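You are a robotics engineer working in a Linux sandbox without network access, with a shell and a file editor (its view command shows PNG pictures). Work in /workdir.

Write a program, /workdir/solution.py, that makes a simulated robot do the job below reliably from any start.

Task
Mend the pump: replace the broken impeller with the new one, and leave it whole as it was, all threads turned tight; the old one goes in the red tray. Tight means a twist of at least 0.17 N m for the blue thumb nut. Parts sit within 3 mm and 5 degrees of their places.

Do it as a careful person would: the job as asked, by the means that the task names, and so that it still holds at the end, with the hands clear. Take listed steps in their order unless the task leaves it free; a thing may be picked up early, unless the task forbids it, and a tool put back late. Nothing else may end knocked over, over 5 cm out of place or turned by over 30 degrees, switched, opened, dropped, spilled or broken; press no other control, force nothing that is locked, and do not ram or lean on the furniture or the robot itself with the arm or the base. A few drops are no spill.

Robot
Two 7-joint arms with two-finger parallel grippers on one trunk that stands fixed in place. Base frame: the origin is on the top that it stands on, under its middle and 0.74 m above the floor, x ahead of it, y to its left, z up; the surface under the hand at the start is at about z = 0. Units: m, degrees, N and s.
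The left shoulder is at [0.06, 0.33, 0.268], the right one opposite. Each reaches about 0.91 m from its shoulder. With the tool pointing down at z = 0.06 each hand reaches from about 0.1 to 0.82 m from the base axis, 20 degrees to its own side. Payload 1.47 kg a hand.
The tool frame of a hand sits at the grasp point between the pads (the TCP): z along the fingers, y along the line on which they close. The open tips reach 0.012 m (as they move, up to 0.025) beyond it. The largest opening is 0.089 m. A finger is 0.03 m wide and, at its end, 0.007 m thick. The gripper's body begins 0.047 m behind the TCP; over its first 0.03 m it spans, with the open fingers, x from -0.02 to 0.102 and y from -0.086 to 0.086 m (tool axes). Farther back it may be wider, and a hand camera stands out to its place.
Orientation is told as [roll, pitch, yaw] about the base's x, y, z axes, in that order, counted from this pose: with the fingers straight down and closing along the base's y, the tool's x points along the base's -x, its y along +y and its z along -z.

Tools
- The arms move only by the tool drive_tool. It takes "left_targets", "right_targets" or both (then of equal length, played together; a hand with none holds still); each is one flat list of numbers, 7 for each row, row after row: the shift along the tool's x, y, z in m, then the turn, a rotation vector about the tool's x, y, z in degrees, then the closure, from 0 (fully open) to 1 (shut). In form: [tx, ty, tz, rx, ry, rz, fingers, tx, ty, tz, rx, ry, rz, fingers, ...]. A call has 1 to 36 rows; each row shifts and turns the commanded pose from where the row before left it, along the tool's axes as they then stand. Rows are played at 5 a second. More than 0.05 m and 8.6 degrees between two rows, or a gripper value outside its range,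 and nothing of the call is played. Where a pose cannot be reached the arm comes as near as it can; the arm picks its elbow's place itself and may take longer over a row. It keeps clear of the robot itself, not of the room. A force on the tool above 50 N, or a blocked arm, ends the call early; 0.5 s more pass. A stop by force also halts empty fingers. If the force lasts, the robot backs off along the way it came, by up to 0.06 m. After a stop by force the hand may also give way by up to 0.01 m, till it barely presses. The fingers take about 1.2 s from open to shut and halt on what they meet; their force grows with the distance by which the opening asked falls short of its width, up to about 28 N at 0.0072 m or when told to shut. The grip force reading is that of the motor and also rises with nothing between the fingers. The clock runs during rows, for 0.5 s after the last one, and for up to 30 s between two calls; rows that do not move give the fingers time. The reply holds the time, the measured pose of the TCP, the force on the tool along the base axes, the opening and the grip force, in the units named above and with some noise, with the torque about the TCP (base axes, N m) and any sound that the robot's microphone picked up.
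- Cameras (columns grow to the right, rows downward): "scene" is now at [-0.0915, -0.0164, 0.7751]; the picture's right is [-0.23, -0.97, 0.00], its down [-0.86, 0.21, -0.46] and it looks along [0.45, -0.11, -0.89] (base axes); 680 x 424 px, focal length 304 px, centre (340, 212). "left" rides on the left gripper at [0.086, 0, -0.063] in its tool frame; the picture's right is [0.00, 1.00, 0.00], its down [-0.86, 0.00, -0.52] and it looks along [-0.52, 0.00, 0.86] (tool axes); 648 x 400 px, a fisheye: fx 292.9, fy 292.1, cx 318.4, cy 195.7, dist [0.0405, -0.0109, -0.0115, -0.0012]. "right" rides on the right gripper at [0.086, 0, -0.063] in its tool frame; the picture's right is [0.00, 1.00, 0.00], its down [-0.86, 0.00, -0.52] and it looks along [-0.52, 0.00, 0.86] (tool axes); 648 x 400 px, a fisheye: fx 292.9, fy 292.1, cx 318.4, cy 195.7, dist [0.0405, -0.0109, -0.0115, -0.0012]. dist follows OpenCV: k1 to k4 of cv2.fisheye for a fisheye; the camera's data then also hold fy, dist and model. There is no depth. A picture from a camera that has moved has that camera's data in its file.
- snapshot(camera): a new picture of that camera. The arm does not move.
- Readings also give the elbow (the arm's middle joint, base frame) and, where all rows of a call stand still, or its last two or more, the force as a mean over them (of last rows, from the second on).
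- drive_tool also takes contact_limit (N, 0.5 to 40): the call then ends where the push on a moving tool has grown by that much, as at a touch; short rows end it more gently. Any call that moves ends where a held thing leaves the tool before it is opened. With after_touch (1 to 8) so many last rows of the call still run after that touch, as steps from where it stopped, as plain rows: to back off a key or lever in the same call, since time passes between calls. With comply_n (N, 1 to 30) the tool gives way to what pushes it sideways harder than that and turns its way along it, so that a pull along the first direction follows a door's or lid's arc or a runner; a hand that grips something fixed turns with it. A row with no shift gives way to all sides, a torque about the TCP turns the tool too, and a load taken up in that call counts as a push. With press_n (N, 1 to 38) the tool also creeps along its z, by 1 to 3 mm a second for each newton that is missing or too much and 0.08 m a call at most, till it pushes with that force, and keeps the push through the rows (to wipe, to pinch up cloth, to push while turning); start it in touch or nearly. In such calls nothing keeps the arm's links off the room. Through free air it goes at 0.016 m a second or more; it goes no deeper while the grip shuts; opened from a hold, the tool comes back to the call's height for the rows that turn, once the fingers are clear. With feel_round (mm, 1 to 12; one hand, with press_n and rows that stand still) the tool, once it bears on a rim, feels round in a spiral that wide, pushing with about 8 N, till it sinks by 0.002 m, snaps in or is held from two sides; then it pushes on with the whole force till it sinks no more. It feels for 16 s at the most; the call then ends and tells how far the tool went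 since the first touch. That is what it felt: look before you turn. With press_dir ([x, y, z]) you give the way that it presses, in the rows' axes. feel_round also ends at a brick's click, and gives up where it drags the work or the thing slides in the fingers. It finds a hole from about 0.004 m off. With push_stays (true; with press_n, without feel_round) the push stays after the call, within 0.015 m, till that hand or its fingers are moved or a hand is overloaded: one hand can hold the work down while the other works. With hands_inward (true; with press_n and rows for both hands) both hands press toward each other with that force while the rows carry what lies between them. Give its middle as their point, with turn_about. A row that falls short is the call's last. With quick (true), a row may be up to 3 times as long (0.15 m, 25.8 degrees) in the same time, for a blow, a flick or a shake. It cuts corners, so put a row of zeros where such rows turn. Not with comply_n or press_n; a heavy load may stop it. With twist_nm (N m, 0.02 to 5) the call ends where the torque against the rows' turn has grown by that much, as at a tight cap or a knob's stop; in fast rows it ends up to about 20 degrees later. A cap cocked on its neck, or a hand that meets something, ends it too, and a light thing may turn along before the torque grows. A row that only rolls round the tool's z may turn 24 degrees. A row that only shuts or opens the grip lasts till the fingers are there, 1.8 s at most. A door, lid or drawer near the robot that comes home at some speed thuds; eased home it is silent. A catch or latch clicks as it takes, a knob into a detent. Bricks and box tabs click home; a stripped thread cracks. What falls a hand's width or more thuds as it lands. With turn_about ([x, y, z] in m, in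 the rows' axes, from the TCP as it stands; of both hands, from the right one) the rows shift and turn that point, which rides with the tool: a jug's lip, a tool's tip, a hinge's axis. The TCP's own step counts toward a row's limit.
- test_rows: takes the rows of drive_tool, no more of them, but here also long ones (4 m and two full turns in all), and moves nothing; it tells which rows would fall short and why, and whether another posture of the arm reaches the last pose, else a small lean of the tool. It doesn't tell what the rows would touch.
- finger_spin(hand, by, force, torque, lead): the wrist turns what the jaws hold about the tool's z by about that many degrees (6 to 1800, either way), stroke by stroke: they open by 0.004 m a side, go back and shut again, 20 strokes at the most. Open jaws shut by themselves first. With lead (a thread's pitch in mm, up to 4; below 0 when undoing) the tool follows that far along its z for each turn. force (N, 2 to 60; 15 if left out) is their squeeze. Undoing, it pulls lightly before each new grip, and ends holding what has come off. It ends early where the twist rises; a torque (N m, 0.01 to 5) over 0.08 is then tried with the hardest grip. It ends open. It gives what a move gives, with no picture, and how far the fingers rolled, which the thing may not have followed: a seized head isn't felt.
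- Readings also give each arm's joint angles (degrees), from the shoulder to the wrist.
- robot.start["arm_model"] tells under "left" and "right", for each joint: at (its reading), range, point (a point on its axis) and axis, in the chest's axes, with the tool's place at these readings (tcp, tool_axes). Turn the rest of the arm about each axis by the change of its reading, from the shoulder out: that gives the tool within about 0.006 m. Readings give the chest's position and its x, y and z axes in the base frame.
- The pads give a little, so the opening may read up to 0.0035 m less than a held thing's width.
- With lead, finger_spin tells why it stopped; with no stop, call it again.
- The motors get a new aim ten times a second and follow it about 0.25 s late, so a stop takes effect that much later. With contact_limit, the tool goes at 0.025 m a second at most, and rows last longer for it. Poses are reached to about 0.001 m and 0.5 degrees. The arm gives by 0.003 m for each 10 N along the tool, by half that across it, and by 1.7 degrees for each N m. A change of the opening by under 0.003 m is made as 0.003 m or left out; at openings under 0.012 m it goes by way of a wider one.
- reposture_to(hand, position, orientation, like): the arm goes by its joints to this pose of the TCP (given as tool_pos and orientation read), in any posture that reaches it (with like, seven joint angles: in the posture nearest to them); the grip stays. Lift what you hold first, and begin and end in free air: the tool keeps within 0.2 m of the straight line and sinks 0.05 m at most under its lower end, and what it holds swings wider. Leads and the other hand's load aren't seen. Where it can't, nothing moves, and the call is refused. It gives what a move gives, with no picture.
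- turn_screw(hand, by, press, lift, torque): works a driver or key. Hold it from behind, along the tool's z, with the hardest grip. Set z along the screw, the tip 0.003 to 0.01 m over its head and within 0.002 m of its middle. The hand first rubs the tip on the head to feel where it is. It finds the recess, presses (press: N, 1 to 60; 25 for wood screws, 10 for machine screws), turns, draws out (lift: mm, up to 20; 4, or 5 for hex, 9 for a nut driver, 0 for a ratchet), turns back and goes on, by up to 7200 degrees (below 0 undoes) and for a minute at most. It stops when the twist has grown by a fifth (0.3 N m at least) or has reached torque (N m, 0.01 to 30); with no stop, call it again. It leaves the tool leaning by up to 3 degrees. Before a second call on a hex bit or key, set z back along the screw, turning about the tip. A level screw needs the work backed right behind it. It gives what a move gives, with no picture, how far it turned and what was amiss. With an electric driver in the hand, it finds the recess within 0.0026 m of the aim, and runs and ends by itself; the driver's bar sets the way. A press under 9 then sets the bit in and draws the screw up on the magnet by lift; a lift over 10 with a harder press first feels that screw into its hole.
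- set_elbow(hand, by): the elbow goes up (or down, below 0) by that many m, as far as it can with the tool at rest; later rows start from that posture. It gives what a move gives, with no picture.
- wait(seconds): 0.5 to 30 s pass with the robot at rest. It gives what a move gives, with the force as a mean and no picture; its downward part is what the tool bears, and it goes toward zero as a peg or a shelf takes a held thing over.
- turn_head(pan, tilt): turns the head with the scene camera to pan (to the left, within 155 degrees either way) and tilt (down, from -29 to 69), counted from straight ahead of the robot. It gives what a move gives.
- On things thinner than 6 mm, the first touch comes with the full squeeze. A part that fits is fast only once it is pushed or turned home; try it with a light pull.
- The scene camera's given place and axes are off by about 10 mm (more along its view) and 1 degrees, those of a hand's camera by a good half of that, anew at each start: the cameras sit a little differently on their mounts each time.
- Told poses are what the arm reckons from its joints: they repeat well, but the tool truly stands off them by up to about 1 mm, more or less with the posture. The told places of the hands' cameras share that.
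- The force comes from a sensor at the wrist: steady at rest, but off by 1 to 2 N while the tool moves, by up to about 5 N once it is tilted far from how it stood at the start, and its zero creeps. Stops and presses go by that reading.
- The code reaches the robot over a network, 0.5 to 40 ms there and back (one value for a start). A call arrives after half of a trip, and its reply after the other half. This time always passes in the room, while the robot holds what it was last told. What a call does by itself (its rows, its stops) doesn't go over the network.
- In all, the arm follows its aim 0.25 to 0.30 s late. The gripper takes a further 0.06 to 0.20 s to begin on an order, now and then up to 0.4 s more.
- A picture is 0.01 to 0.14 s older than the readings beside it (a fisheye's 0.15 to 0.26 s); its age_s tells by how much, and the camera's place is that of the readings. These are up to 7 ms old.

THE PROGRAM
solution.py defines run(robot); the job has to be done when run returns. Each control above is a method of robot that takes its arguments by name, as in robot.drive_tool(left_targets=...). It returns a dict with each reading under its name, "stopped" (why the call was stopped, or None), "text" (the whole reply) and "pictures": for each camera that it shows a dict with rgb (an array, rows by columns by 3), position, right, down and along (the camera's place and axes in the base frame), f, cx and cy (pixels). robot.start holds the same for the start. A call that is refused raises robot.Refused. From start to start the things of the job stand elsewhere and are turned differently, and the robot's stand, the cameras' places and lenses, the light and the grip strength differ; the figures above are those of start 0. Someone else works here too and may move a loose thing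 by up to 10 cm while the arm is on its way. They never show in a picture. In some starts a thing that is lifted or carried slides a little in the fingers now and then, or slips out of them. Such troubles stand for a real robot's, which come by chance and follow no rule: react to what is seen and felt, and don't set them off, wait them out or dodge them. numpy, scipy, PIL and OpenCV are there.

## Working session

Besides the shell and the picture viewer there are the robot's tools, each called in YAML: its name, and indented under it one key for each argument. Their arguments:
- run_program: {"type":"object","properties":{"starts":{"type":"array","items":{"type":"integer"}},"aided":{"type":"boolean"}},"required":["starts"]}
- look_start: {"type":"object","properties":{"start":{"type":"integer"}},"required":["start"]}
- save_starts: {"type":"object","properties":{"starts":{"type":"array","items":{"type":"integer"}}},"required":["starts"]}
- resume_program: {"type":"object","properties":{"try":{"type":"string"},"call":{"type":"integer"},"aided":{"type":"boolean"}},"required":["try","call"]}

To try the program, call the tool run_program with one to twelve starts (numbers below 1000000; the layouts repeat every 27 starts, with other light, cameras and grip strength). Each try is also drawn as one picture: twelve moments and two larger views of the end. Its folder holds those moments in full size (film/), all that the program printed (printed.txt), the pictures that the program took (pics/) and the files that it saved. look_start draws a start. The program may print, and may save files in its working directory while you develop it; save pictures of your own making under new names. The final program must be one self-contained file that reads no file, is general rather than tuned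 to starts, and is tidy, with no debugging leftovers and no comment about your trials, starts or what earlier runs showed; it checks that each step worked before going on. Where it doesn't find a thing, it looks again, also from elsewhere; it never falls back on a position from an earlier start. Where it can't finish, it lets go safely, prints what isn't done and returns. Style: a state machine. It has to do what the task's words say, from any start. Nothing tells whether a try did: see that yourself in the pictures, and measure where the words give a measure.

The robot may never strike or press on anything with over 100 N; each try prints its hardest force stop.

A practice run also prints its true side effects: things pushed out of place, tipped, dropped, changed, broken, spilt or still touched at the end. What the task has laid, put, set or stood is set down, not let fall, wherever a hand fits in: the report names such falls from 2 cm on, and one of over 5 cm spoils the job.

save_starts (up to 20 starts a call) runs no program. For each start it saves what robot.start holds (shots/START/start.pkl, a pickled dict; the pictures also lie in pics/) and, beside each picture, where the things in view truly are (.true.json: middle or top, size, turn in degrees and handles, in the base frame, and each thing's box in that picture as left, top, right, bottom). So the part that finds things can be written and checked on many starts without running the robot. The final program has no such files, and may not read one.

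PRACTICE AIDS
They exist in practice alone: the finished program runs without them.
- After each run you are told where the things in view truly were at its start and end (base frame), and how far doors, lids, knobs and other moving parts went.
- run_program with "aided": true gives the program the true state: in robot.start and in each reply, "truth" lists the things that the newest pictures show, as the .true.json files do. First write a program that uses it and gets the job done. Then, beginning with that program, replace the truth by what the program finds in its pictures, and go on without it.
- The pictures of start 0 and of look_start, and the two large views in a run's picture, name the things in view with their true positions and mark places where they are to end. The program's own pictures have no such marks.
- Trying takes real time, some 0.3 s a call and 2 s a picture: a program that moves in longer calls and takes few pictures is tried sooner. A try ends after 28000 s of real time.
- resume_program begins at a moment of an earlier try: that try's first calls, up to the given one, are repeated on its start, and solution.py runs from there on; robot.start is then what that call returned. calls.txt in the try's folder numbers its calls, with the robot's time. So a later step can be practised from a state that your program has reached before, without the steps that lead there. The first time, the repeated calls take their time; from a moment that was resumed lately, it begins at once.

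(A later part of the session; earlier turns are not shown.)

```bash
cd /workdir && cat src/35_scene.py src/38_bench.py src/40_hand.py
```

```text
# ---------------------------------------------------------------- the things on the table

CELL, CORNER, CELLS = 0.005, np.array([-0.15, -0.7]), (160, 230)
GRID = CORNER + CELL * (np.moveaxis(np.indices(CELLS), 0, -1) + 0.5)
TALLEST = 0.29
PITCHES = range(-24, 25, 8)
DEPTH = 0.008  # how far the finger tips reach below the centre of a grip
SEAT, HAND, LOOSE, SCRAPPED, ASTRAY = "on its seat", "in the hand", "lying loose", "in the tray", "not in sight"

# The width between the pads, the height on the part's axis, and the degrees between the ways of closing.
Grip = collections.namedtuple("Grip", "width centre step")


def cells(points):
    return tuple(np.clip((np.asarray(points)[..., :2] - CORNER) // CELL, 0, np.array(CELLS) - 1).astype(int).T)


def distances(point):
    return np.linalg.norm(GRID - point[:2], axis=-1)


def widened(heights, margin):
    size = 2 * round(margin / CELL) + 1
    return cv2.dilate(heights, cv2.getStructuringElement(cv2.MORPH_ELLIPSE, (size, size)))


def tops(solids):
    """A map of how high the solids stand."""
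    heights = np.zeros(CELLS)
    for solid in solids:
        points = solid.surface(0.004)
        np.maximum.at(heights, cells(points), points[:, 2])
    return heights


def carve(heights, views):
    """Lowers a map of how high anything can stand: where the table is seen, nothing is in the line of sight."""
    heights = heights.copy()
    for view in views:
        bare = ndimage.binary_erosion(view.mask("table"))
        for z in (0, 0.015, 0.03, 0.05, 0.08, 0.11, 0.14, 0.17, 0.2, 0.23, 0.26):
            doubtful = heights > z
            points = np.insert(GRID[doubtful], 2, z, axis=1)
            if z < view.eye[2] - 0.05:
                heights[doubtful] = np.where(view.sample(bare, points), z, heights[doubtful])
    return np.minimum(heights, ndimage.median_filter(heights, 3))


class Relief:
    """A height map that tells what room the hand has."""

    MARGINS = (0, 0.005, 0.01, 0.015, 0.02, 0.03)

    def __init__(self, heights):
        self.layers = {margin: widened(heights, margin) for margin in self.MARGINS}

    def rise_needed(self, points, margin):
        return float(np.max(self.layers[margin][cells(points)] - points[:, 2]))

    def room(self, points):
        """The widest sideways margin that the points keep; below zero where they touch."""
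        return max([margin for margin in self.MARGINS if self.rise_needed(points, margin) < 0], default=-1)


class Part:
    """A loose thing: what it looks like, how it can be held, and where it was last seen."""

    def __init__(self, name, shape, colour, *, grips=(), rescue=None, trim=(), period=0, tumbles=()):
        self.name, self.shape, self.colour = name, shape, colour
        self.trim = list(trim)  # pieces of another colour
        self.grips, self.rescue = grips, rescue  # when it stands, the best first; when it has tumbled
        self.period = period  # degrees after which it looks the same again; 0 for a round part
        self.tumbles = tumbles  # tilts other than upright at which it can come to rest
        self.points = surface(shape + self.trim)
        self.height, self.radius = self.points[:, 2].max(), np.linalg.norm(self.points[:, :2], axis=1).max()
        self.middle = np.array([*self.points[:, :2].mean(axis=0), self.height / 2])
        self.pose, self.place, self.seat = None, ASTRAY, None

    @property
    def solids(self):
        return [] if self.place in (ASTRAY, HAND) else placed(self.shape + self.trim, self.pose)

    @property
    def tumbled(self):
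        return tilt(self.pose) > 12

    def sits_at(self, pose):
        askew = wrap(bearing(self.pose[:, 0]) - bearing(pose[:, 0]), self.period) if self.period else 0
        return np.linalg.norm((self.pose - pose)[:3, 3]) < 0.0025 and max(tilt(self.pose), abs(askew)) < 4

    def bottom(self, pose):
        return put(pose, self.points)[:, 2].min()

    def resting(self, point, level, yaw=0, tipped=0, roll=0):
        """Its pose where it lies on a level surface, with its middle over the point."""
        pose = frame(point) @ spin(yaw) @ frame(axes=rotation([0, tipped, 0])) @ spin(roll) @ frame(-self.middle)
        return raised(pose, level - self.bottom(pose)) if tipped else at_height(pose, level)

    def rest_poses(self, point, level):
        upright = [(yaw,) for yaw in range(0, self.period or 1, 15)]
        tipped = itertools.product(range(0, 360, 30), self.tumbles, range(0, self.period or 1, 45))
        return [[self.resting(point, level, *angles) for angles in group] for group in (upright, tipped)]

    def grip_poses(self, grip):
        """Tool poses that close across it, upright or pitched."""
        centre, tools = put(self.pose, grip.centre * UP), []
        lowest = max(centre[2] - DEPTH, self.bottom(self.pose) + 0.001)
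        for angle, pitch in itertools.product(range(0, 360, grip.step), PITCHES):
            across = self.pose[:3, :3] @ unit(angle)
            tool = pitched_tool(centre, bearing(across) + 90, pitch)
            uphill = 0.007 * np.clip(4 * tool[2, 0], -1, 1)  # so that the part sits near the pads' lower corner
            corner = put(tool, (uphill - 0.015 * np.sign(tool[2, 0]), 0, finger_reach(grip.width)))
            if abs(across[2]) < 0.14:
                tools.append(tool @ frame((uphill, 0, (lowest - corner[2]) / tool[2, 2])))
        return tools

    def shows_in(self, view, pose, screens):
        return view.sees(put(pose, self.points[::len(self.points) // 30]), screens).mean() > 0.45

    def likeness(self, pose, views, screens):
        """How well its outline covers patches of its colour, in the pictures that show its place."""
        overlaps = [view.overlap(placed(self.shape, pose), self.colour, placed(self.trim, pose), screens)
                    for view in views if self.shows_in(view, pose, screens)]
        return sum(overlaps) / max(len(overlaps), 1)

    def shuffle(self, pose, views, leeway, screens, about):
        """Moves it by coarse steps, as long as its outline comes to cover its colour better."""
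        best = pose, self.likeness(pose, views, screens)
        steps = [step for step in np.diag(leeway) if step[:3].max() > 0.002 or step[3:].max() > 2]
        for share, step in itertools.product((1, 1, 0.5, 0.5), steps):
            poses = [about @ twist(sign * share * step) @ inverse(about) @ best[0] for sign in (1, -1)]
            best = surest([best, *((pose, self.likeness(pose, views, screens) - 0.005) for pose in poses)])
        return best[0]

    def refine(self, pose, views, leeway, screens, about=None):
        """Fits it to the pictures; gives the pose and how well edges and colour bear that out."""
        about = frame(put(pose, self.middle)) if about is None else about
        fits = [fit(self.shape + self.trim, guess, views, leeway, about, screens)
                for guess in (pose, self.shuffle(pose, views, leeway, screens, about))]
        return surest([(pose, math.sqrt(support * self.likeness(pose, views, screens))) for pose, support in fits])


def surest(fits):
    return max(fits, key=lambda fitted: fitted[1])


def find_pump(views):
    """Three blue knobs, at the height of the nuts and as far apart as the studs."""
    studs = np.array([stud[:3, 3] for stud in STUDS])
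    best, best_score = None, 0.5
    for view in views:
        knobs = [view.on_level(patch.mean(axis=0), PLATE_HEIGHT + BOSS_TOP + 0.01) for patch in view.blobs("blue")]
        for first, second in itertools.permutations(knobs, 2):
            for stud in studs[1:]:
                if abs(np.linalg.norm(second - first) - np.linalg.norm(stud - studs[0])) < 0.012:
                    turn = spin(bearing(second - first) - bearing(stud - studs[0]))
                    pose = at_height(frame(first - put(turn, studs[0])) @ turn, PLATE_HEIGHT)
                    misses = [min(np.linalg.norm((knob - point)[:2]) for knob in knobs) for point in put(pose, studs)]
                    points = put(pose, studs + (BOSS_TOP + 0.01) * UP)
                    echoes = [other.sample(ndimage.binary_dilation(other.mask("blue"), iterations=8), points).mean()
                              for other in views if other is not view] if sum(misses) < 0.015 else [-9]
                    score = sum(echoes) - sum(misses) * 20
                    if score > best_score:
                        best, best_score = pose, score
    return best


KNURL, INLET = Grip(0.0245, 0.0095, 15), Grip(0.0336, 0.043, 15)
VANE_ENDS, HUB, RIM = Grip(0.042, 0.013, 90), Grip(0.016, 0.0238, 15), Grip(0.042, 0.004, 15)
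ON_TABLE = (0, TRAY_FLOOR, BOARD_HEIGHT)  # levels on which a part can come to lie
ON_PUMP = (PLATE_HEIGHT, PLATE_HEIGHT + BOSS_TOP, PLATE_HEIGHT + STUD_TOP)
STANDING, LYING = (0.005, 0.005, 0.0005, 0, 0, 10), (0.005, 0.005, 0.003, 8, 8, 10)  # leeway of a fit
SURE = 0.6


class Bench:
    """All that is known about the table."""

    def __init__(self):
        self.nuts = [Part("nut", KNOB, "blue", grips=[KNURL], rescue=KNURL, trim=COLLAR, tumbles=(46, 90, 180))
                     for _ in STUDS]
        self.housing = Part("housing", HOUSING, "pale", grips=[INLET], rescue=INLET._replace(centre=0.052),
                            period=360, tumbles=(90,))
        self.old = Part("old impeller", ROTOR, "brown", grips=[HUB], rescue=RIM, tumbles=(90, 130, 180))
        self.new = Part("new impeller", ROTOR + VANES, "pale", grips=[VANE_ENDS, HUB], rescue=RIM,
                        period=90, tumbles=(90, 130, 180))
        self.tray = Part("tray", TRAY, "red", period=180)
        self.parts = [*self.nuts, self.housing, self.old, self.new, self.tray]
        self.pump, self.clutter = None, np.full(CELLS, TALLEST)

    def place_pump(self, pose):
        self.pump = self.new.seat = self.old.seat = self.housing.seat = pose
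        for nut, stud in zip(self.nuts, STUDS):
            nut.seat = pose @ raised(stud, BOSS_TOP)
        for part in (*self.nuts, self.housing, self.old):
            part.pose, part.place = part.seat, SEAT

    def lying(self, place):
        return [part for part in self.parts if part.place == place]

    def fallen(self):
        """Parts that are still needed, and have tumbled or lie on the pump."""
        return [part for part in self.lying(LOOSE)
                if part not in (self.old, self.tray) and (part.tumbled or part.pose[2, 3] > 0.03)]

    def solids(self, without=None):
        fixed = [] if self.pump is None else placed(PLATE + PINS + STAND, self.pump)
        return fixed + [solid for part in self.parts if part is not without for solid in part.solids]

    def relief(self, without=None):
        """The arm keeps clear of the robot by itself, so only the feet of that count here."""
        own = (np.min([distances(post) for post in POSTS], axis=0) < 0.12) | (GRID[..., 0] < 0)
        unseen = max([part.height for part in self.lying(ASTRAY)], default=0)
        clutter = np.minimum(self.clutter, np.where(own, 0.02, TALLEST))
        return Relief(np.maximum(clutter, tops(self.solids(without)) + unseen))

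    def parking(self, part, near):
        """Bare spots on the table that leave room round the part, the nearest first."""
        heights = np.maximum(self.clutter, tops(self.solids()))
        room = np.minimum(CELL * ndimage.distance_transform_edt(heights < 0.005) - part.radius,
                          CELL * ndimage.distance_transform_edt(heights < 0.045) - 0.045)
        awkward = sum(np.maximum(berth - distances(post), 0) for post, berth in zip(POSTS, (0.25, 0.21, 0.26)))
        cost = np.where(room > 0.012, distances(near) + 3 * awkward + 3 * np.maximum(0.035 - room, 0), np.inf)
        for _ in range(6):
            if np.isfinite(cost).any():
                spot = np.append(GRID[np.unravel_index(cost.argmin(), CELLS)], 0)
                cost[distances(spot) < 0.06] = np.inf
                yield spot

    def account_for(self, solids):
        """What is known by its shape no longer counts as clutter."""
        self.clutter[widened(tops(solids), 0.02) > 0] = 0

    def is_in_tray(self, point):
        return bool(np.all(np.abs(put(inverse(self.tray.pose), point)) < (0.055, 0.04, 0.03)))

    def shows_in_tray(self, part, view):
        return any(self.is_in_tray(point) for point, _ in self.leads(part, part.colour, [view], (TRAY_FLOOR,)))

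    def leads(self, part, colour, views, levels):
        """Where patches of the colour and of the part's size would lie on these levels, if something bears it there."""
        known, on_pump = widened(tops(self.solids(part)), 0.005 + part.radius / 2), levels is ON_PUMP
        alike = [solid for other in self.parts if other is not part and other.colour == part.colour
                 for solid in other.solids] + ([] if on_pump else placed(PLATE, self.pump))

        def ignore(view, pixels):
            points = view.on_level(pixels, levels[0] + part.height / 2)
            off_map = np.linalg.norm(GRID[cells(points)] - points[:, :2], axis=1) > CELL
            walled = self.clutter[cells(points)] > 0.12
            return off_map | walled | np.isfinite(nearest(alike, view.eye, view.rays(pixels)))

        found = [(put(part.seat, part.middle), part.seat[2, 3])] if on_pump and part.seat is not None else []
        for view in views:
            for patch, level in itertools.product(view.blobs(colour, ignore), levels):
                point = view.on_level(patch.mean(axis=0), level + part.height / 2)
                size = math.sqrt(len(patch)) * view.pixel_size(point) / (2 * part.radius)
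                fresh = all(np.linalg.norm(point - other) > 0.15 * part.radius for other, _ in found)
                if 0.3 < size < 1.2 and fresh and level <= known[cells(point)] + 0.002:
                    found.append((point, level))
        return found

    def locate(self, part, views):
        """The part's likeliest pose in the pictures, and how well they bear it out."""
        screens, fits, on_plate = self.solids(part), [(None, 0.0)], copy.copy(part)
        on_plate.colour = part.colour.replace("pale", "bright")  # the plate is a dull grey itself
        for model, levels, leeway in ((part, ON_TABLE, STANDING), (on_plate, ON_PUMP, LYING)):
            ranked = []
            for point, level in self.leads(part, model.colour, views, levels):
                pose = part.resting(point, level)
                nearby = sorted((view for view in views if part.shows_in(view, pose, screens)),
                                key=lambda view: view.pixel_size(point))[:3]
                ranked.append((model.likeness(pose, nearby, screens), point, level, nearby))
            for likeness, point, level, nearby in sorted(ranked, key=lambda lead: -lead[0])[:3]:
                if likeness < 0.25 or surest(fits)[1] > 0.72:
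                    break
                for guesses, play, tries in zip(part.rest_poses(point, level), (leeway, LYING), (6, 3)):
                    guesses.sort(key=lambda pose: -model.likeness(pose, nearby, screens))
                    for pose, score in (model.refine(guess, nearby, play, screens) for guess in guesses[:tries]):
                        sunk = max(level - part.bottom(pose) - 0.002, 0)
                        fits.append((pose, score - 0.07 * (tilt(pose) > 12) - 30 * sunk))
        return surest(fits)


# ---------------------------------------------------------------- the arm

POSTURE = [60, -10, 0, 135, 0, 55]
WIDEST = 0.089
SQUEEZE = 0.008  # by how much the opening asked falls short of a part's width, for the full grip


class Trouble(Exception):
    """A step has not worked out."""


def outward(point):
    return bearing(point - SHOULDER)


def wrist_angle(tool):
    """The last joint's angle: zero where the camera points away from the shoulder."""
    return wrap(outward(tool[:3, 3]) - heading_of(tool))


def folding(tool):
    """By how much the wrist comes nearer to the shoulder than the elbow easily bends."""
    ahead = np.cross(tool[:3, 2], unit(outward(tool[:3, 3]) + 90))
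    wrist = tool[:3, 3] - 0.247 * tool[:3, 2] - 0.076 * ahead
    return max(0.15 - np.linalg.norm(wrist - SHOULDER - 0.268 * UP), 0)


def upright_tool(point, wrist):
    return tool_pose(point, outward(point) - wrist)


def leg(start, end, step=0.045, turn=8.0, roll=None):
    """Poses along a straight line, rolling the way that keeps the wrist within its range."""
    if roll is None:
        roll = wrap(outward(end[:3, 3]) - outward(start[:3, 3])) + wrist_angle(start) - wrist_angle(end)
    shift, lean = end[:3, 3] - start[:3, 3], lean_of(end) - lean_of(start)
    count = math.ceil(max(np.linalg.norm(shift) / step, (abs(roll) + np.linalg.norm(lean)) / turn, 1) - 1e-6)
    return [tool_pose(start[:3, 3] + share * shift, heading_of(start) + share * roll, lean_of(start) + share * lean)
            for share in np.arange(1, count + 1) / count]


def course(start, end):
    """Like a leg, but bent round the arms' bases and the mast."""
    poses = leg(start, end, step=0.03)
    for post in map(frame, POSTS):
        berth = min(0.19, apart(start, post), apart(end, post))
        for pose in poses:
            pose[:2, 3] = post[:2, 3] + (pose - post)[:2, 3] * max(1, berth / apart(pose, post))
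    return [start, *poses]


def difference(start, end):
    """The step from one pose to another, in millimetres and degrees."""
    step = inverse(start) @ end
    return np.array([*step[:3, 3] * 1000, *rotation_vector(step)])


def on_line(poses, pose):
    """The pose that lies nearest to the given one on a path of like steps."""
    near = min(poses, key=lambda other: np.linalg.norm(difference(other, pose)))
    step = difference(poses[-2], poses[-1])
    rest = step * (difference(near, pose) @ step) / (step @ step + 1e-9)
    return near @ frame(rest[:3] / 1000, rotation(rest[3:]))


class Hand:
    """One arm, with the pose and the opening that it was last told."""

    def __init__(self, robot, side):
        self.robot, self.side, self.reply = robot, side, robot.start
        self.aim, self.opening = self.pose, WIDEST

    def read(self, name):
        return self.reply[f"{self.side}_{name}"]

    @property
    def pose(self):
        axes = Rotation.from_euler("xyz", self.read("orientation"), degrees=True).as_matrix()
        return tool_pose(self.read("tool_pos"), 180, rotation_vector(axes))

    @property
    def gap(self):
        return self.read("finger_gap")

    def rows(self, poses):
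        """The rows for the poses, and where they end. Rows count in tenths of a millimetre, so the rest is carried on."""
        numbers, aim = [], self.aim
        for pose in poses:
            step = inverse(aim) @ pose
            row = np.round([*step[:3, 3], *rotation_vector(step), np.clip(1 - self.opening / WIDEST, 0, 1)], 4)
            numbers, aim = numbers + row.tolist(), aim @ twist(row[:6])
        return {f"{self.side}_targets": numbers}, aim

    def play(self, poses, opening=None, **limit):
        """Drives through the poses; tells whether the force or twist given as a limit ended that early."""
        self.opening = self.opening if opening is None else opening
        for first in range(0, len(poses), 36):
            batch, start = poses[first:first + 36], self.aim
            rows, end = self.rows(batch)
            self.reply = self.robot.drive_tool(**rows, **limit)
            self.aim, stopped = end, self.reply["stopped"]
            if stopped and "as far along as the tool got" in stopped:
                self.aim = on_line([start, *batch], self.pose)
            elif stopped or np.linalg.norm(difference(self.aim, self.pose)) > 8:
                self.aim, stopped = self.pose, stopped or "the arm falls short of its aim"
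            if stopped and limit and "asked" in stopped:
                return True
            if stopped:
                raise Trouble(stopped)
        return False

    def path(self, goals, **pace):
        poses = [self.aim]
        for goal in goals:
            poses += leg(poses[-1], goal, **pace)
        return poses[1:]

    def move(self, *goals):
        self.play(self.path(goals))

    def touch(self, goal, force=5.0, step=0.002):
        """Moves slowly toward the goal; tells whether something was met on the way."""
        return self.play(self.path([goal], step=step), contact_limit=force)

    def set_fingers(self, opening):
        self.play([self.aim], opening)

    def rest(self):
        """Lets the arm come to rest. Rows only add up steps, so the readings correct the idea of where they have led."""
        self.reply = self.robot.wait(seconds=0.5)
        self.aim = self.aim @ twist(0.5 * difference(self.aim, self.pose) * (0.001, 0.001, 0.001, 1, 1, 1))

    def feel_round(self):
        """Presses down and feels round for the hole."""
        rows, _ = self.rows([self.aim] * 3)
        self.reply = self.robot.drive_tool(**rows, press_n=10, feel_round=4, press_dir=(-self.aim[2, :3]).tolist())
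        self.aim = self.pose
        if "left the tool" in (self.reply["stopped"] or ""):
            raise Trouble(self.reply["stopped"])

    def reaches(self, *goals):
        rows, _ = self.rows(self.path(goals, step=0.15, turn=45))
        return "every row is in reach" in self.robot.test_rows(**rows)["text"]

    def call(self, name, **arguments):
        """One of the robot's own controls that moves this hand."""
        self.reply = getattr(self.robot, name)(hand=self.side, **arguments)
        self.aim = self.pose

    def reposture(self, goal):
        angles = Rotation.from_matrix(goal[:3, :3] @ tool_pose((0, 0, 0), 180)[:3, :3].T).as_euler("xyz", degrees=True)
        self.call("reposture_to", position=goal[:3, 3].tolist(), orientation=angles.tolist(),
                  like=[*POSTURE, wrist_angle(goal)])
```

```bash
cd /workdir && cat src/50_mechanic.py src/55_threads.py
```

```text
# ---------------------------------------------------------------- looking, fetching and setting down

CLEARANCE = 0.015
HOVER = 0.05
LOOKOUTS = [tool_pose((0.36, -0.38, 0.36), 0), tool_pose((0.36, -0.14, 0.36), 0), tool_pose((0.30, 0.06, 0.36), 40)]
CALIBRATION = [(-120, 0.04, 0.2), (-60, -0.05, 0.17), (0, 0.05, 0.2), (0, -0.05, 0.17),
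               (60, 0.05, 0.17), (120, -0.04, 0.2), (120, 0.04, 0.17)]  # wrist angle, sideways, height
IN_HAND = (0.0004, 0.0006, 0.004, 0.3, 3, 4)


def strain(tool):
    """How awkward a pose is for the arm."""
    wrist = abs(wrist_angle(tool))
    return (wrist / 120) ** 4 + np.linalg.norm(lean_of(tool)) / 4 + 120 * folding(tool) if wrist < 152 else math.inf


class Mechanic:
    """What the right hand can do with the things on the bench."""

    def __init__(self, robot, bench):
        self.robot, self.bench, self.hand = robot, bench, Hand(robot, "right")
        self.camera = Camera(robot.start["pictures"]["right"], self.hand.pose)
        self.load, self.grip = None, None  # the part in the fingers, and how they have taken it
        self.hold = None  # its pose in the tool's frame
        self.rounds = itertools.cycle([((0, 0, 0), 0), ((-0.07, 0, 0), -45), ((-0.03, -0.05, 0), 45)])

    # -------- moving

    def route(self, goal, relief):
        """Straight up, across at no more height than is needed, and straight down."""
        points = hand_points(self.hand.opening)
        if self.load:
            points = np.vstack([points, put(self.hold, self.load.points)])
        poses = course(self.hand.aim, goal)
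        needed = ndimage.maximum_filter([pose[2, 3] + max(relief.rise_needed(put(pose, points), 0.02) + CLEARANCE, 0)
                                         for pose in poses], 3)
        heights = np.minimum(np.maximum.accumulate(needed), np.maximum.accumulate(needed[::-1])[::-1])
        return [at_height(pose, z) for pose, z in zip(poses, heights)]

    def travel(self, goal):
        self.hand.move(*self.route(goal, self.bench.relief()), goal)

    def choose(self, options, opening, without=None, extra_cost=lambda tool: 0):
        """The best of some tool poses: with room round it, easy on the wrist, and in reach."""
        relief, ranked = self.bench.relief(without), []
        for tool in options:
            room = relief.room(put(tool, hand_points(opening)))
            roll = abs(wrist_angle(tool) - wrist_angle(self.hand.aim))
            cost = strain(tool) + extra_cost(tool) + roll / 180 + 0.02 / (max(room, 0) + 0.005)
            if room >= 0 and cost < math.inf:
                ranked.append((cost, tool))
        for _, tool in sorted(ranked, key=lambda option: option[0])[:30]:
            across = self.route(tool, relief)
            if self.hand.reaches(*across[:-1:3], across[-1], tool):
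                return tool
        return None

    def descend(self, tool):
        """Lowers the open fingers with care; tells whether they have got there."""
        return not self.hand.touch(tool, step=0.005) or self.hand.aim[2, 3] < tool[2, 3] + 0.002

    # -------- looking

    def look(self):
        self.hand.rest()
        picture = self.robot.snapshot(camera="right")["pictures"]["right"]
        view = View(self.camera, picture, self.hand.pose, self.hand.gap)
        if self.bench.pump is not None:
            self.bench.clutter = carve(self.bench.clutter, [view])
        return view

    def look_at(self, point, heights, unlike=None):
        """A picture from above the point, if there is a way to take one; `unlike` is a heading to keep away from."""
        headings = range(0, 360, 15)
        if unlike is not None:
            headings = [heading for heading in headings if 55 < abs(wrap(heading - unlike)) < 125]
        for height in heights:
            tools = [tool_pose(point + height * UP + ahead * unit(heading), heading)
                     for heading in headings for ahead in (0, 0.04)]
            tool = self.choose(tools, self.hand.opening, extra_cost=lambda tool: 20 * apart(tool, frame(point)))
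            if tool is not None:
                self.travel(tool)
                return [self.look()]
        return []

    def look_round(self):
        """Pictures of the whole table, from other places than the last time."""
        views, (shift, roll) = [], next(self.rounds)
        for lookout in LOOKOUTS:
            self.travel(frame(shift) @ lookout @ spin(roll))
            views.append(self.look())
        return views

    def measure_pump(self, guess, views):
        """Pictures from all round the pump give its pose and the camera's true mounting together."""
        centre, away = at_height(guess, 0)[:3, 3], outward(guess[:3, 3])
        self.travel(tool_pose(centre + 0.34 * UP, away))
        views = [*views, self.look()]
        for wrist, sideways, height in CALIBRATION:
            tool = tool_pose(centre + sideways * unit(away - wrist + 90) + height * UP, away - wrist)
            if self.hand.reaches(tool):
                self.hand.move(tool)
                views.append(self.look())
        knobs = [solid for stud in STUDS for solid in placed(KNOB, raised(stud, BOSS_TOP))]
        leeway, mount = (0.02, 0.02, 0, 0, 0, 8), (0.006, 0.006, 0.006, 0.8, 0.8, 0.8)
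        pose, _ = fit(knobs[::2], guess, views, leeway, spans=(45, 30, 15, 8), mount_leeway=mount, match=View.match_knobs)
        pose, support = fit(PLATE + HOUSING + knobs, pose, views, leeway, mount_leeway=mount)
        if support < SURE:
            raise Trouble("the pump does not look as it should")
        return pose, views

    def recognise(self, part, views):
        """Whether the part is where it is thought to be; if so, its pose is made exact."""
        leeway = STANDING if tilt(part.pose) < 1 else LYING
        pose, score = part.refine(part.pose, views, leeway, self.bench.solids(part))
        if score > SURE:
            part.pose = pose
        return score > SURE

    def spot(self, part, views):
        """Whether the pictures show the part anywhere; if so, that is its pose."""
        pose, score = self.bench.locate(part, views)
        if score > SURE:
            part.pose, part.place = pose, LOOSE
        return score > SURE

    def search(self, part):
        """Looks for a part where it was last seen, then round that place, and then all over the table."""
        part.place, views = ASTRAY, []
        centre = at_height(self.bench.pump if part.pose is None else part.pose, 0)[:3, 3]
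        for point in [centre, centre] + [centre + 0.12 * unit(angle) for angle in range(0, 360, 90)]:
            views += self.look_at(point, (0.22, 0.3), heading_of(views[-1].tool) if len(views) == 1 else None)
            if len(views) > 1 and self.spot(part, views):
                return
        if not self.spot(part, views + self.look_round()):
            raise Trouble(f"the {part.name} is not to be found")

    def measure_hold(self, view):
        """Finds how the load now sits in the fingers; tells whether the picture shows it there."""
        pose = view.tool @ self.hold
        about = tool_pose(put(pose, self.grip.centre * UP), heading_of(view.tool))
        pose, score = self.load.refine(pose, [view], IN_HAND, self.bench.solids(), about)
        if score > 0.5:
            self.hold = inverse(view.tool) @ pose
        return score > 0.5

    # -------- fetching

    def grasp(self, part, grip):
        self.hand.set_fingers(grip.width - SQUEEZE)
        if not -0.004 < self.hand.gap - grip.width < 0.003:
            raise Trouble(f"the fingers have not closed on the {part.name}")

    def take(self, part, grip):
        """Counts a grasped part as the load; the jaws have drawn it to their middle."""
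        self.load, self.grip, self.hold, part.place = part, grip, inverse(self.hand.pose) @ part.pose, HAND
        self.hold[1, 3] -= put(self.hold, grip.centre * UP)[1]

    def plan_grip(self, part):
        """Opens the fingers for the best grip that there is room for; gives it, and the tool's pose in the part's frame."""
        def strain_when_upright(tool):
            relative = inverse(part.pose) @ tool
            if relative[2, 0] < -0.55:
                return math.inf  # the camera would meet the table
            return (180 - tilt(relative)) / 2 + (strain(part.seat @ relative) if part.period == 360 else 0)

        for grip, slack in itertools.product([part.rescue] if part.tumbled else part.grips, (0.016, 0.008)):
            tool = self.choose(part.grip_poses(grip), grip.width + slack, part, strain_when_upright)
            if tool is not None:
                self.hand.set_fingers(grip.width + slack)
                return grip, inverse(part.pose) @ tool
        raise Trouble(f"there is no room to take hold of the {part.name}")

    def approach(self, part, relative):
        """Brings the open fingers round a loose part, looking on the way; tells whether it is still there."""
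        tool = part.pose @ relative
        views = self.look_at(at_height(part.pose, tool[2, 3])[:3, 3], (HOVER, 0.1, 0.16), unlike=heading_of(tool))
        if views and not self.recognise(part, views):
            return False
        self.travel(raised(part.pose @ relative, HOVER))
        if not self.recognise(part, views + [self.look()]):
            return False
        measured = part.pose
        self.hand.move(raised(measured @ relative, HOVER))
        there = self.descend(measured @ relative) and self.recognise(part, [self.look()])
        there, part.pose = there and apart(part.pose, measured) < 0.0025, measured
        return there

    def pick_up(self, part):
        grip, relative = self.plan_grip(part)
        if part.place == SEAT:
            self.travel(raised(part.pose @ relative, 0.03))
            if not self.descend(part.pose @ relative):
                raise Trouble(f"something is in the way of the {part.name}")
        elif not self.approach(part, relative):
            part.place = ASTRAY
            raise Trouble(f"the {part.name} is not where it was seen")
        self.grasp(part, grip)
        self.take(part, grip)
        self.lift()

    def lift(self):
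        """Draws the load straight up, till it is clear of any pins."""
        part = self.load
        rise = self.bench.relief().rise_needed(put(part.pose, part.points), 0)
        if rise > 0.005 and self.hand.touch(raised(self.hand.aim, rise + 0.002), force=12, step=0.005):
            self.hand.move(part.pose @ inverse(self.hold))
            self.release(SEAT if apart(part.pose, part.seat) < 0.003 else ASTRAY)
            raise Trouble(f"the {part.name} does not come off")

    # -------- setting down

    def release(self, place):
        part = self.load
        part.pose, part.place, self.load = self.hand.pose @ self.hold, place, None
        self.hand.set_fingers(self.grip.width + 0.012)
        self.hand.move(raised(self.hand.aim, 0.035))

    def confirm(self, part):
        """Sees how a part that was let go has come to rest."""
        if part.tumbled or not self.recognise(part, [self.look()]):
            self.search(part)

    def landings(self, spot, level):
        """Tool poses at which the load, or else a finger, meets the level with the load over the spot."""
        points = np.vstack([put(self.hold, self.load.points), surface(fingers(self.grip.width + 0.012)) + 0.001 * UP])
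        tools = []
        for pitch in range(-64, 25, 8):
            tool = pitched_tool((0, 0, 0), 0, pitch)
            tool = at_height(frame(-put(tool @ self.hold, self.load.middle)) @ tool, level - put(tool, points)[:, 2].min())
            tools += [frame((*spot[:2], 0)) @ spin(heading) @ tool for heading in range(0, 360, 15)]
        return tools

    def lower(self, tool, level):
        """Lowers the load until it bears on the level, and lets go."""
        part = self.load
        met = self.hand.touch(raised(tool, -0.008), force=3.5, step=0.003)
        if not met or self.hand.aim[2, 3] > tool[2, 3] + 0.012:
            raise Trouble(f"the {part.name} finds no footing")
        pose = self.hand.pose @ self.hold
        self.release(LOOSE)
        if not part.tumbled:
            part.pose = part.resting(put(pose, part.middle), level, bearing(pose[:, 0]))

    def park(self):
        """Sets the load down on a bare spot, as nearly upright as the arm can turn it."""
        part = self.load
        for spot in self.bench.parking(part, self.hand.aim[:3, 3]):
            tool = self.choose(self.landings(spot, 0), self.grip.width + 0.012, extra_cost=lambda tool: tilt(tool @ self.hold))
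            if tool is not None:
                self.travel(raised(tool, 0.02))
                view = self.look()
                if view.is_bare(spot, part.radius + 0.01, placed(part.shape + part.trim, view.tool @ self.hold)):
                    self.measure_hold(view)
                    self.lower(tool, 0)
                    return self.confirm(part)
        raise Trouble(f"there is no room to set the {part.name} down")

    def lay_in_tray(self):
        part, tray = self.load, self.bench.tray
        tools = [tool for along in (0, 0.025, -0.025) for tool in self.landings(put(tray.pose, (along, 0, 0)), TRAY_FLOOR)]
        tool = self.choose(tools, self.grip.width + 0.012,
                           extra_cost=lambda tool: 20 * apart(tool @ self.hold, tray.pose) + tilt(tool @ self.hold) / 10)
        if tool is None:
            raise Trouble("the tray is out of reach")
        self.travel(raised(tool, 0.04))
        before = tray.pose
        if not self.recognise(tray, [self.look()]) or apart(tray.pose, before) > 0.006:
            tray.place = ASTRAY
            raise Trouble("the tray is not where it was seen")
        self.lower(tool, TRAY_FLOOR)
        if not self.bench.shows_in_tray(part, self.look()):
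            self.search(part)
        if not self.bench.is_in_tray(put(part.pose, part.middle)):
            raise Trouble(f"the {part.name} has not stayed in the tray")
        part.place = SCRAPPED

    def insert(self, seat, entry):
        """Lowers the load over the pins, which it meets `entry` above the seat; gives the pose that it has come to."""
        part, hand = self.load, self.hand
        tool = self.choose([seat @ spin(yaw) @ inverse(self.hold) for yaw in range(0, 360, part.period or 15)],
                           self.grip.width + 0.012)
        if tool is None:
            raise Trouble(f"the {part.name} cannot be brought to its seat")
        seat = tool @ self.hold
        self.travel(raised(tool, entry + CLEARANCE))
        for _ in range(3):
            if not self.measure_hold(self.look()):
                raise Trouble(f"the {part.name} does not sit well in the fingers")
            tool = seat @ inverse(self.hold)
            home = tool[2, 3]
            hand.move(raised(tool, entry + 0.008))
            hand.touch(raised(tool, -0.002), force=4)
            if hand.pose[2, 3] > home + entry - 0.003:
                hand.feel_round()
            if home + 0.0015 < hand.pose[2, 3] < home + entry - 0.002:
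                hand.touch(at_height(hand.pose, home - 0.002), force=12)
            if hand.pose[2, 3] < home + 0.002:
                return seat
            hand.move(at_height(hand.pose, home + entry + 0.008))
        raise Trouble(f"the {part.name} does not go onto its seat")

    def fit_on_pins(self, pin_top, rest=0.0):
        """Puts the load on its pins, where it comes to rest that far above its seat, and sees that it has."""
        part = self.load
        seat = self.insert(raised(part.seat, rest), pin_top - rest)
        self.release(LOOSE)
        part.pose = seat
        self.confirm(part)
        if not part.sits_at(seat):
            raise Trouble(f"the {part.name} does not sit in its place")
        part.pose, part.place = seat, SEAT

    # -------- after trouble

    def free_hand(self):
        """Sets down what the fingers still hold, and opens them."""
        self.hand.rest()
        if self.load and self.hand.gap > self.grip.width - 0.004:
            self.park()
        elif self.load:
            self.load.pose, self.load.place, self.load = self.hand.pose @ self.hold, ASTRAY, None
        if self.hand.opening < self.hand.gap - 0.002:
            self.hand.set_fingers(min(self.hand.gap + 0.012, WIDEST))

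    def take_stock(self):
        """Looks over the table; what is not seen where it was is astray."""
        views = self.look_round()
        for part in self.bench.parts:
            if part.place == LOOSE and not self.recognise(part, views):
                part.place = ASTRAY


# ---------------------------------------------------------------- the threads

SWEEPS = [(-144, 144), (-144, 96), (-96, 144), (-96, 96), (-144, 48), (-48, 144), (-48, 48)]  # of the wrist angle
NUT_OPENING = 0.034
SNUG, TIGHT, FIRM = 0.1, 0.17, 0.26  # N m: where a nut bears, what the task asks, and what is aimed at


class Spanner:
    """Turns one thumb nut on its stud, stroke by stroke. A growing wrist angle tightens it."""

    def __init__(self, mechanic, nut):
        self.mechanic, self.hand, self.nut = mechanic, mechanic.hand, nut
        self.low, self.high = next((sweep for sweep in SWEEPS if self.has_room(*sweep)), (0, 0))
        if self.low == self.high:
            raise Trouble("there is no room to turn the nut")
        self.strokes = range(math.ceil(2 * 360 * THREAD / PITCH / (self.high - self.low)))
        self.idle_force, self.idle_torque = 0.0, 0.0  # what the wrist reads with open fingers

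    @property
    def height(self):
        return self.nut.pose[2, 3] - self.nut.seat[2, 3]

    def tool(self, wrist, height):
        """The grip on the nut at some height above its seat."""
        return upright_tool(put(self.nut.seat, (height + KNURL.centre - DEPTH + finger_reach(KNURL.width)) * UP), wrist)

    def has_room(self, low, high):
        tools, relief = [self.tool(wrist, 0) for wrist in range(low, high + 1, 24)], self.mechanic.bench.relief()
        return (all(relief.rise_needed(put(tool, surface(WRIST, 0.02)), 0.01) < 0 for tool in tools)
                and self.hand.reaches(raised(tools[0], 0.05), *tools[::2], tools[-1]))

    def take_hold(self, wrist):
        """Opens the fingers, rolls to the wrist angle and grips the nut."""
        start, end = self.tool(wrist_angle(self.hand.aim), self.height), self.tool(wrist, self.height)
        if apart(self.hand.aim, start) > 0.003 or self.hand.aim[2, 3] > start[2, 3] + 0.012:
            self.hand.set_fingers(NUT_OPENING + 0.006)
            self.mechanic.travel(raised(end, 0.03))
            if not self.mechanic.descend(end):
                raise Trouble("something is in the way of the nut")
        else:
            self.hand.play([self.hand.aim] + leg(self.hand.aim, start) + leg(start, end, turn=24), NUT_OPENING)
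        self.idle_force, self.idle_torque = self.hand.read("force")[2], self.hand.read("ft_torque")[2]
        self.mechanic.grasp(self.nut, KNURL)

    def turn(self, wrist, **limit):
        """Rolls to the wrist angle, following the thread; tells whether the twist rose to the limit."""
        start, before = self.hand.aim, wrist_angle(self.hand.aim)
        end = raised(start @ spin(wrist - before), PITCH * (before - wrist) / 360)
        stopped = self.hand.play(leg(start, end, turn=24), **limit)
        sunk = PITCH * (wrist_angle(self.hand.aim) - before) / 360
        self.nut.pose = raised(self.nut.seat, np.clip(self.height - sunk, 0, THREAD))
        return stopped

    def unscrew(self):
        """Ends holding the nut, once a light pull shows that it has left the thread."""
        for _ in self.strokes:
            self.take_hold(self.high)
            self.turn(self.low)
            hold = inverse(self.hand.pose) @ self.nut.pose
            self.hand.play([raised(self.hand.aim, 0.0025)] * 3)
            if self.hand.read("force")[2] - self.idle_force > -2.5:
                self.nut.pose = self.hand.pose @ hold
                return self.mechanic.take(self.nut, KNURL)
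        raise Trouble("the nut does not come off its thread")

    def run_down(self):
        """Turns the nut until it meets resistance; tells whether that is where it should bear on the housing."""
        for _ in self.strokes:
            self.take_hold(self.low)
            if self.turn(self.high, twist_nm=SNUG):
                return self.height < 0.0015
        return False

    def tighten(self):
        """Turns on by small steps and gives the greatest twist that the nut has withstood."""
        self.take_hold(self.low)
        greatest = 0.0
        for wrist in range(self.low + 5, self.high, 5):
            self.turn(wrist)
            greatest = max(greatest, self.idle_torque - self.hand.read("ft_torque")[2])
            if greatest >= FIRM:
                break
        return greatest

    def let_go(self):
        self.hand.set_fingers(NUT_OPENING + 0.006)
        self.hand.move(raised(self.hand.aim, 0.035))
```

```bash
cd /workdir && cat src/60_job.py src/90_debug.py src/95_exp.py; cat tmp/ed.py; ls runs | tail -20
```

```text
# ---------------------------------------------------------------- the job

PATIENCE = 10  # how often a state may be entered


class State(enum.Enum):
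    READY_ARMS = "getting the arms ready"
    SURVEY = "finding the pump"
    SEARCH = "looking for a part"
    SET_RIGHT = "standing a fallen part up"
    REMOVE_NUT = "taking a nut off"
    REMOVE_HOUSING = "taking the housing off"
    SCRAP_OLD = "putting the old impeller in the tray"
    FIT_NEW = "fitting the new impeller"
    FIT_HOUSING = "putting the housing back"
    PLACE_NUT = "putting a nut on its stud"
    RUN_DOWN = "screwing a nut down"
    TIGHTEN = "tightening a nut"
    INSPECT = "looking the work over"
    RECOVER = "recovering"
    FINISH = "finishing"


class Job:
    """The state machine. Each state does one piece of work and checks it; what is left to do decides the next."""

    def __init__(self, robot):
        self.robot, self.bench = robot, Bench()
        self.mechanic = Mechanic(robot, self.bench)
        self.hand = self.mechanic.hand
        self.tight, self.inspected = set(), False

    def run(self, state=State.READY_ARMS):
        visits = collections.Counter()
        while state is not State.FINISH and visits[state] < PATIENCE:
            visits[state] += 1
            try:
                getattr(self, state.name.lower())()
                state = self.next_state()
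            except (Trouble, self.robot.Refused) as trouble:
                print(f"While {state.value}: {trouble}")
                state = State.RECOVER
        self.finish()

    def next_state(self):
        bench = self.bench
        opening = bench.new.place != SEAT
        due = {State.SURVEY: bench.pump is None,
               State.SEARCH: bench.lying(ASTRAY),
               State.SET_RIGHT: bench.fallen(),
               State.REMOVE_NUT: opening and self.nuts(SEAT),
               State.REMOVE_HOUSING: opening and bench.housing.place == SEAT,
               State.SCRAP_OLD: bench.old.place != SCRAPPED,
               State.FIT_NEW: opening,
               State.FIT_HOUSING: bench.housing.place != SEAT,
               State.RUN_DOWN: self.raised_nuts(),
               State.PLACE_NUT: self.nuts(LOOSE),
               State.TIGHTEN: len(self.tight) < len(bench.nuts),
               State.INSPECT: not self.inspected}
        return next((state for state in due if due[state]), State.FINISH)

    def nuts(self, place):
        return [nut for nut in self.bench.nuts if nut.place == place]

    def raised_nuts(self):
        return [nut for nut in self.nuts(SEAT) if nut.pose[2, 3] > nut.seat[2, 3] + 0.003]

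    # -------- the states

    def ready_arms(self):
        for hand, goal in ((Hand(self.robot, "left"), (0.26, 0.30, 0.50)), (self.hand, (0.36, -0.33, 0.40))):
            above = at_height(hand.aim, max(hand.aim[2, 3], 0.38))
            hand.play(leg(hand.aim, above, roll=0) + leg(above, tool_pose(goal, 180), roll=0))
        self.hand.reposture(raised(LOOKOUTS[0], 0.02))

    def survey(self):
        mechanic, bench = self.mechanic, self.bench
        views = mechanic.look_round()
        mechanic.camera.learn_table(views)
        guess = find_pump(views)
        if guess is None:
            raise Trouble("the pump is not to be found")
        pose, views = mechanic.measure_pump(guess, views)
        bench.place_pump(pose)
        bench.clutter = carve(bench.clutter, views)
        bench.account_for(bench.solids())
        for part in bench.lying(ASTRAY):
            mechanic.spot(part, views)
            bench.account_for(part.solids)

    def search(self):
        part = self.bench.lying(ASTRAY)[0]
        self.mechanic.search(part)
        self.bench.account_for(part.solids)

    def set_right(self):
        self.mechanic.pick_up(self.bench.fallen()[0])
        self.mechanic.park()

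    def remove_nut(self):
        Spanner(self.mechanic, self.nuts(SEAT)[0]).unscrew()
        self.mechanic.park()

    def remove_housing(self):
        self.mechanic.pick_up(self.bench.housing)
        self.mechanic.park()

    def scrap_old(self):
        self.mechanic.pick_up(self.bench.old)
        self.mechanic.lay_in_tray()

    def fit_new(self):
        self.mechanic.pick_up(self.bench.new)
        if self.mechanic.grip is HUB:  # too short a hold to go far with: it is only to get it out of a tight spot
            self.mechanic.park()
        else:
            self.mechanic.fit_on_pins(SHAFT_TOP)

    def fit_housing(self):
        self.mechanic.pick_up(self.bench.housing)
        self.mechanic.fit_on_pins(STUD_TOP)

    def place_nut(self):
        self.mechanic.pick_up(self.nuts(LOOSE)[0])
        self.mechanic.fit_on_pins(STUD_TOP - BOSS_TOP, rest=THREAD)

    def run_down(self):
        nut = self.raised_nuts()[0]
        spanner = Spanner(self.mechanic, nut)
        if not spanner.run_down():
            spanner.unscrew()
            raise Trouble("the nut does not run down its thread")
        nut.pose = nut.seat
        spanner.let_go()

    def tighten(self):
        nut = next(nut for nut in self.bench.nuts if nut not in self.tight)
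        spanner = Spanner(self.mechanic, nut)
        twist_held = spanner.tighten()
        spanner.let_go()
        if twist_held < 1.2 * TIGHT:
            raise Trouble("the nut is not tight yet")
        self.tight.add(nut)

    def inspect(self):
        mechanic, bench = self.mechanic, self.bench
        views = mechanic.look_at(bench.tray.pose[:3, 3], (0.15, 0.22, 0.3)) or mechanic.look_round()
        if not any(bench.shows_in_tray(bench.old, view) for view in views):
            bench.old.place = bench.tray.place = ASTRAY
            raise Trouble("the old impeller is not to be seen in the tray")
        views = mechanic.look_at(bench.pump[:3, 3], (0.12, 0.2))
        views += mechanic.look_at(bench.pump[:3, 3], (0.12, 0.2), unlike=heading_of(self.hand.aim))
        for part in (bench.housing, *bench.nuts):
            if not (views and mechanic.recognise(part, views) and part.sits_at(part.seat)):
                raise Trouble(f"the {part.name} does not sit in its place")
            part.pose = part.seat
        self.inspected = True

    def recover(self):
        self.mechanic.free_hand()
        self.mechanic.take_stock()

    def finish(self):
        """Empties the hand, takes it out of the way, and tells what is not done."""
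        bench, hand = self.bench, self.hand
        with contextlib.suppress(Trouble, self.robot.Refused):
            self.mechanic.free_hand()
        with contextlib.suppress(Trouble, self.robot.Refused):
            if self.mechanic.load:
                hand.touch(at_height(hand.aim, 0.0), force=3.5, step=0.005)
                self.mechanic.release(LOOSE)
            self.mechanic.travel(LOOKOUTS[1])
        wanted = {part: SCRAPPED if part is bench.old else SEAT for part in bench.parts if part is not bench.tray}
        undone = [f"a {part.name} is {part.place}, not {place}" for part, place in wanted.items() if part.place != place]
        undone += [f"{len(bench.nuts) - len(self.tight)} nuts are not tightened"] * (len(self.tight) < len(bench.nuts))
        print("Not done: " + "; ".join(undone) + "." if undone else "The pump is mended.")


def run(robot):
    Job(robot).run()


# ================= DEV ONLY
import pickle, re, time, traceback, os
np.set_printoptions(precision=2, suppress=True, linewidth=250)
_log = open('log.txt', 'w'); _pics = []; _S = dict(t=0, truth={}, n=0, n0=0)
def L(*a):
    print(f"{_S['t']:6.1f}", *a, file=_log, flush=True)
def _mm(p): return np.round(np.asarray(p)[:3, 3] * 1000, 1).tolist() if np.ndim(p) == 2 else np.round(np.asarray(p) * 1000, 1).tolist()
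def _P(p): return 'none' if p is None else f"{_mm(p)} yaw{bearing(p[:, 0]):.1f} tilt{tilt(p):.1f}"
def _T(p): return f"{_mm(p)} w{wrist_angle(p):.0f} lean{np.round(lean_of(p)[:2], 1).tolist()}"
class Spy:
    def __init__(s, r): s.r = r; s.start = r.start; s.Refused = r.Refused; s.n = _S['n0']
    def __getattr__(s, name):
        def call(**k):
            s.n += 1
            rep = getattr(s.r, name)(**k)
            _S['t'] = rep.get('time', _S['t']) or _S['t']; _S['n'] = s.n
            if name == 'snapshot':
                _S['pic'] = rep['pictures'].get('right'); _S['truth'] = rep.get('truth')
            elif name == 'test_rows':
                if 'every row is in reach' not in rep['text']: L('   test_rows', rep['text'][:110].replace('\n', ' '))
            elif name != 'wait':
                o = {a: b for a, b in k.items() if 'targets' not in a and a not in ('position', 'orientation', 'like')}
                L(f"   #{s.n} {name[:5]}", len(k.get('right_targets', [])) // 7, o or '', _mm(rep['right_tool_pos']), rep['right_orientation'], 'F', rep['right_force'], 'Tz', rep['right_ft_torque'][2], 'gap', rep['right_finger_gap'], 'J', [round(rep['right_joint angles'][i]) for i in (2, 4, 6)], (rep['stopped'] or '')[:150], [l for l in rep['text'].split('\n') if 'sound' in l.lower()] or '')
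                extra = [l for l in rep['text'].split('\n') if l.strip() and not re.match(r'(time|left_|right_|chest |head pan|truth|right joints|left joints)', l)]
                if extra and not rep['stopped']: L('      TEXT', ' | '.join(extra)[:400])
            return rep
        return call
def _wrap(cls, name, show):
    f = getattr(cls, name)
    def g(self, *a, **k):
        try: r = f(self, *a, **k)
        except Trouble as e:
            if cls is Job: L(f'!! {name}:', str(e)[:110])
            raise
        t = show(self, a, r)
        if t is not None: L(name, t)
        return r
    setattr(cls, name, g)
def _truth(part, pose):
    t = _S['truth']
    if not t or pose is None: return ''
    t = t['things'] if isinstance(t, dict) else t
    key = {'nut': 'blue thumb nut', 'housing': 'pump housing', 'old impeller': 'broken impeller', 'new impeller': 'new impeller', 'tray': 'red tray'}[part.name]
    c = [o for o in t if o['name'] == key and 'centre' in o]
    if not c: return 'truth none'
    mid = put(pose, (-0.003 if key == 'pump housing' else 0, 0, part.height / 2))
    o = min(c, key=lambda o: np.linalg.norm(mid - o['centre']))
    return f"err{_mm(mid - o['centre'])} tt{o['tilt']} ty{o['yaw']:.0f}"
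def _look(s, a, v):
    _pics.append(dict(pic=_S['pic'], tool=v.tool, gap=s.hand.gap, truth=_S['truth'], t=_S['t'], n=_S['n'], mount=s.camera.mount.copy(), table=s.camera.table, hold=s.hold if s.load else None, load=s.load and s.load.name,
                      pump=s.bench.pump, parts=[(p.pose, p.place) for p in s.bench.parts], clutter=s.bench.clutter.astype(np.float16)))
    return f'{len(_pics) - 1} {_T(v.tool)}'
_refine = Part.refine
def _ref(s, *a, **k):
    r = _S['fit'] = _refine(s, *a, **k); return r
Part.refine = _ref
_wrap(Mechanic, 'look', _look)
_wrap(Mechanic, 'choose', lambda s, a, r: 'none' if r is None else _T(r))
_wrap(Mechanic, 'measure_pump', lambda s, a, r: _P(r[0]))
_wrap(Mechanic, 'measure_hold', lambda s, a, r: f"{s.load.name} {_S['fit'][1]:.2f} {_mm(s.hold)} tilt{tilt(s.hand.pose @ s.hold):.1f} yaw{bearing(s.hold[:, 0]):.1f} {_truth(s.load, s.hand.pose @ s.hold)}")
_wrap(Mechanic, 'recognise', lambda s, a, r: f"{a[0].name} n{len(a[1])} {_S['fit'][1]:.2f} {_P(_S['fit'][0])} {_truth(a[0], _S['fit'][0])}")
_wrap(Bench, 'locate', lambda s, a, r: f"{a[0].name} n{len(a[1])} {r[1]:.2f} {_P(r[0])} {_truth(a[0], r[0])}")
_wrap(View, 'is_bare', lambda s, a, r: None if r else 'NO')
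_wrap(Mechanic, 'take', lambda s, a, r: f"{a[0].name} {_mm(s.hold)}")
_wrap(Mechanic, 'release', lambda s, a, r: a[0])
_wrap(Mechanic, 'insert', lambda s, a, r: 'ok')
_wrap(Spanner, 'tighten', lambda s, a, r: f'twist {r:.2f}')
_wrap(Spanner, 'run_down', lambda s, a, r: f'{r} height {s.height * 1000:.1f} sweep {s.low} {s.high}')
_states = []
def _plain(o): return {k: v for k, v in vars(o).items() if isinstance(v, (np.ndarray, float, int, str, bool, type(None)))}
def _trans(s, a, r):
    m = s.mechanic
    _states.append(pickle.dumps(dict(t=_S['t'], state=r.name, cam=_plain(m.camera), bench=_plain(s.bench), parts=[_plain(p) for p in s.bench.parts], hand=_plain(s.hand), n=_S['n'], tight=[s.bench.nuts.index(n) for n in s.tight])))
    return f"-> {r.name} call {_S['n']}"
_wrap(Job, 'next_state', _trans)
for _st in State: _wrap(Job, _st.name.lower(), lambda s, a, r: None)
def _restore(robot):
    best = None
    for f in open('/workdir/resume.txt').read().split():
        for b in pickle.load(open(f'/workdir/runs/{f}/states.pkl', 'rb')):
            d = pickle.loads(b); miss = abs(d['t'] - robot.start['time']) + 100 * np.linalg.norm(d['hand']['aim'][:3, 3] - robot.start['right_tool_pos'])
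            if best is None or miss < best[0]: best = (miss, d)
    d = best[1]; print('resumed', d['state'], round(best[0], 2)); _S['n0'] = d['n'] + 1
    robot.start['pictures'] = robot.snapshot(camera='right')['pictures']
    job = Job(Spy(robot)); m = job.mechanic
    for o, v in [(m.camera, d['cam']), (job.bench, d['bench']), (job.hand, d['hand'])]: vars(o).update(v)
    for p, v in zip(job.bench.parts, d['parts']): vars(p).update({k: v[k] for k in ('pose', 'place', 'seat')})
    job.tight = {job.bench.nuts[i] for i in d['tight']}
    return job, State[d['state']]
def run(robot):
    try:
        job, state = _restore(robot) if robot.start['time'] > 1 else (Job(Spy(robot)), State.READY_ARMS)
        globals().get('_experiment', lambda job, state: job.run(state))(job, state)
    except Exception:
        L(traceback.format_exc()); print('EXC at', _S['t'], traceback.format_exc()[-110:])
    print('end', _S['t'])
    pickle.dump(_pics, open('log.pkl', 'wb')); pickle.dump(_states, open('states.pkl', 'wb'))
_ins = Mechanic.insert
def _insert(self, seat, entry):
    for off in [(0.002, 0), (-0.0005, 0.0012), (-0.0008, -0.0008)] if self.load.name != 'new impeller' and not _S.get(self.load.name) else []:
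        L('EXP', self.load.name, off)
        _ins(self, frame((*off, 0)) @ seat, entry)
        self.hand.touch(raised(self.hand.pose, entry + 0.008), force=15, step=0.005)
    _S[self.load.name] = 1
    return _ins(self, seat, entry)
Mechanic.insert = _insert
def sub(p, *pairs):
    p='/workdir/src/'+p; s=open(p).read()
    for a,b in pairs:
        assert s.count(a)==1,(p,a,s.count(a))
        s=s.replace(a,b)
    open(p,'w').write(s)
def cut(p, a, b, new):
    p='/workdir/src/'+p; s=open(p).read(); i=s.index(a); j=s.index(b,i) if b else len(s)
    open(p,'w').write(s[:i]+new+s[j:])
016_start15
016_start17
016_start2
016_start21
016_start4
016_start7
017_start1
017_start3
018_start1
019_start1
020_start1
020_start10
020_start21
020_start3
021_start1
021_start10
021_start21
021_start3
022_start10
023_start10
```

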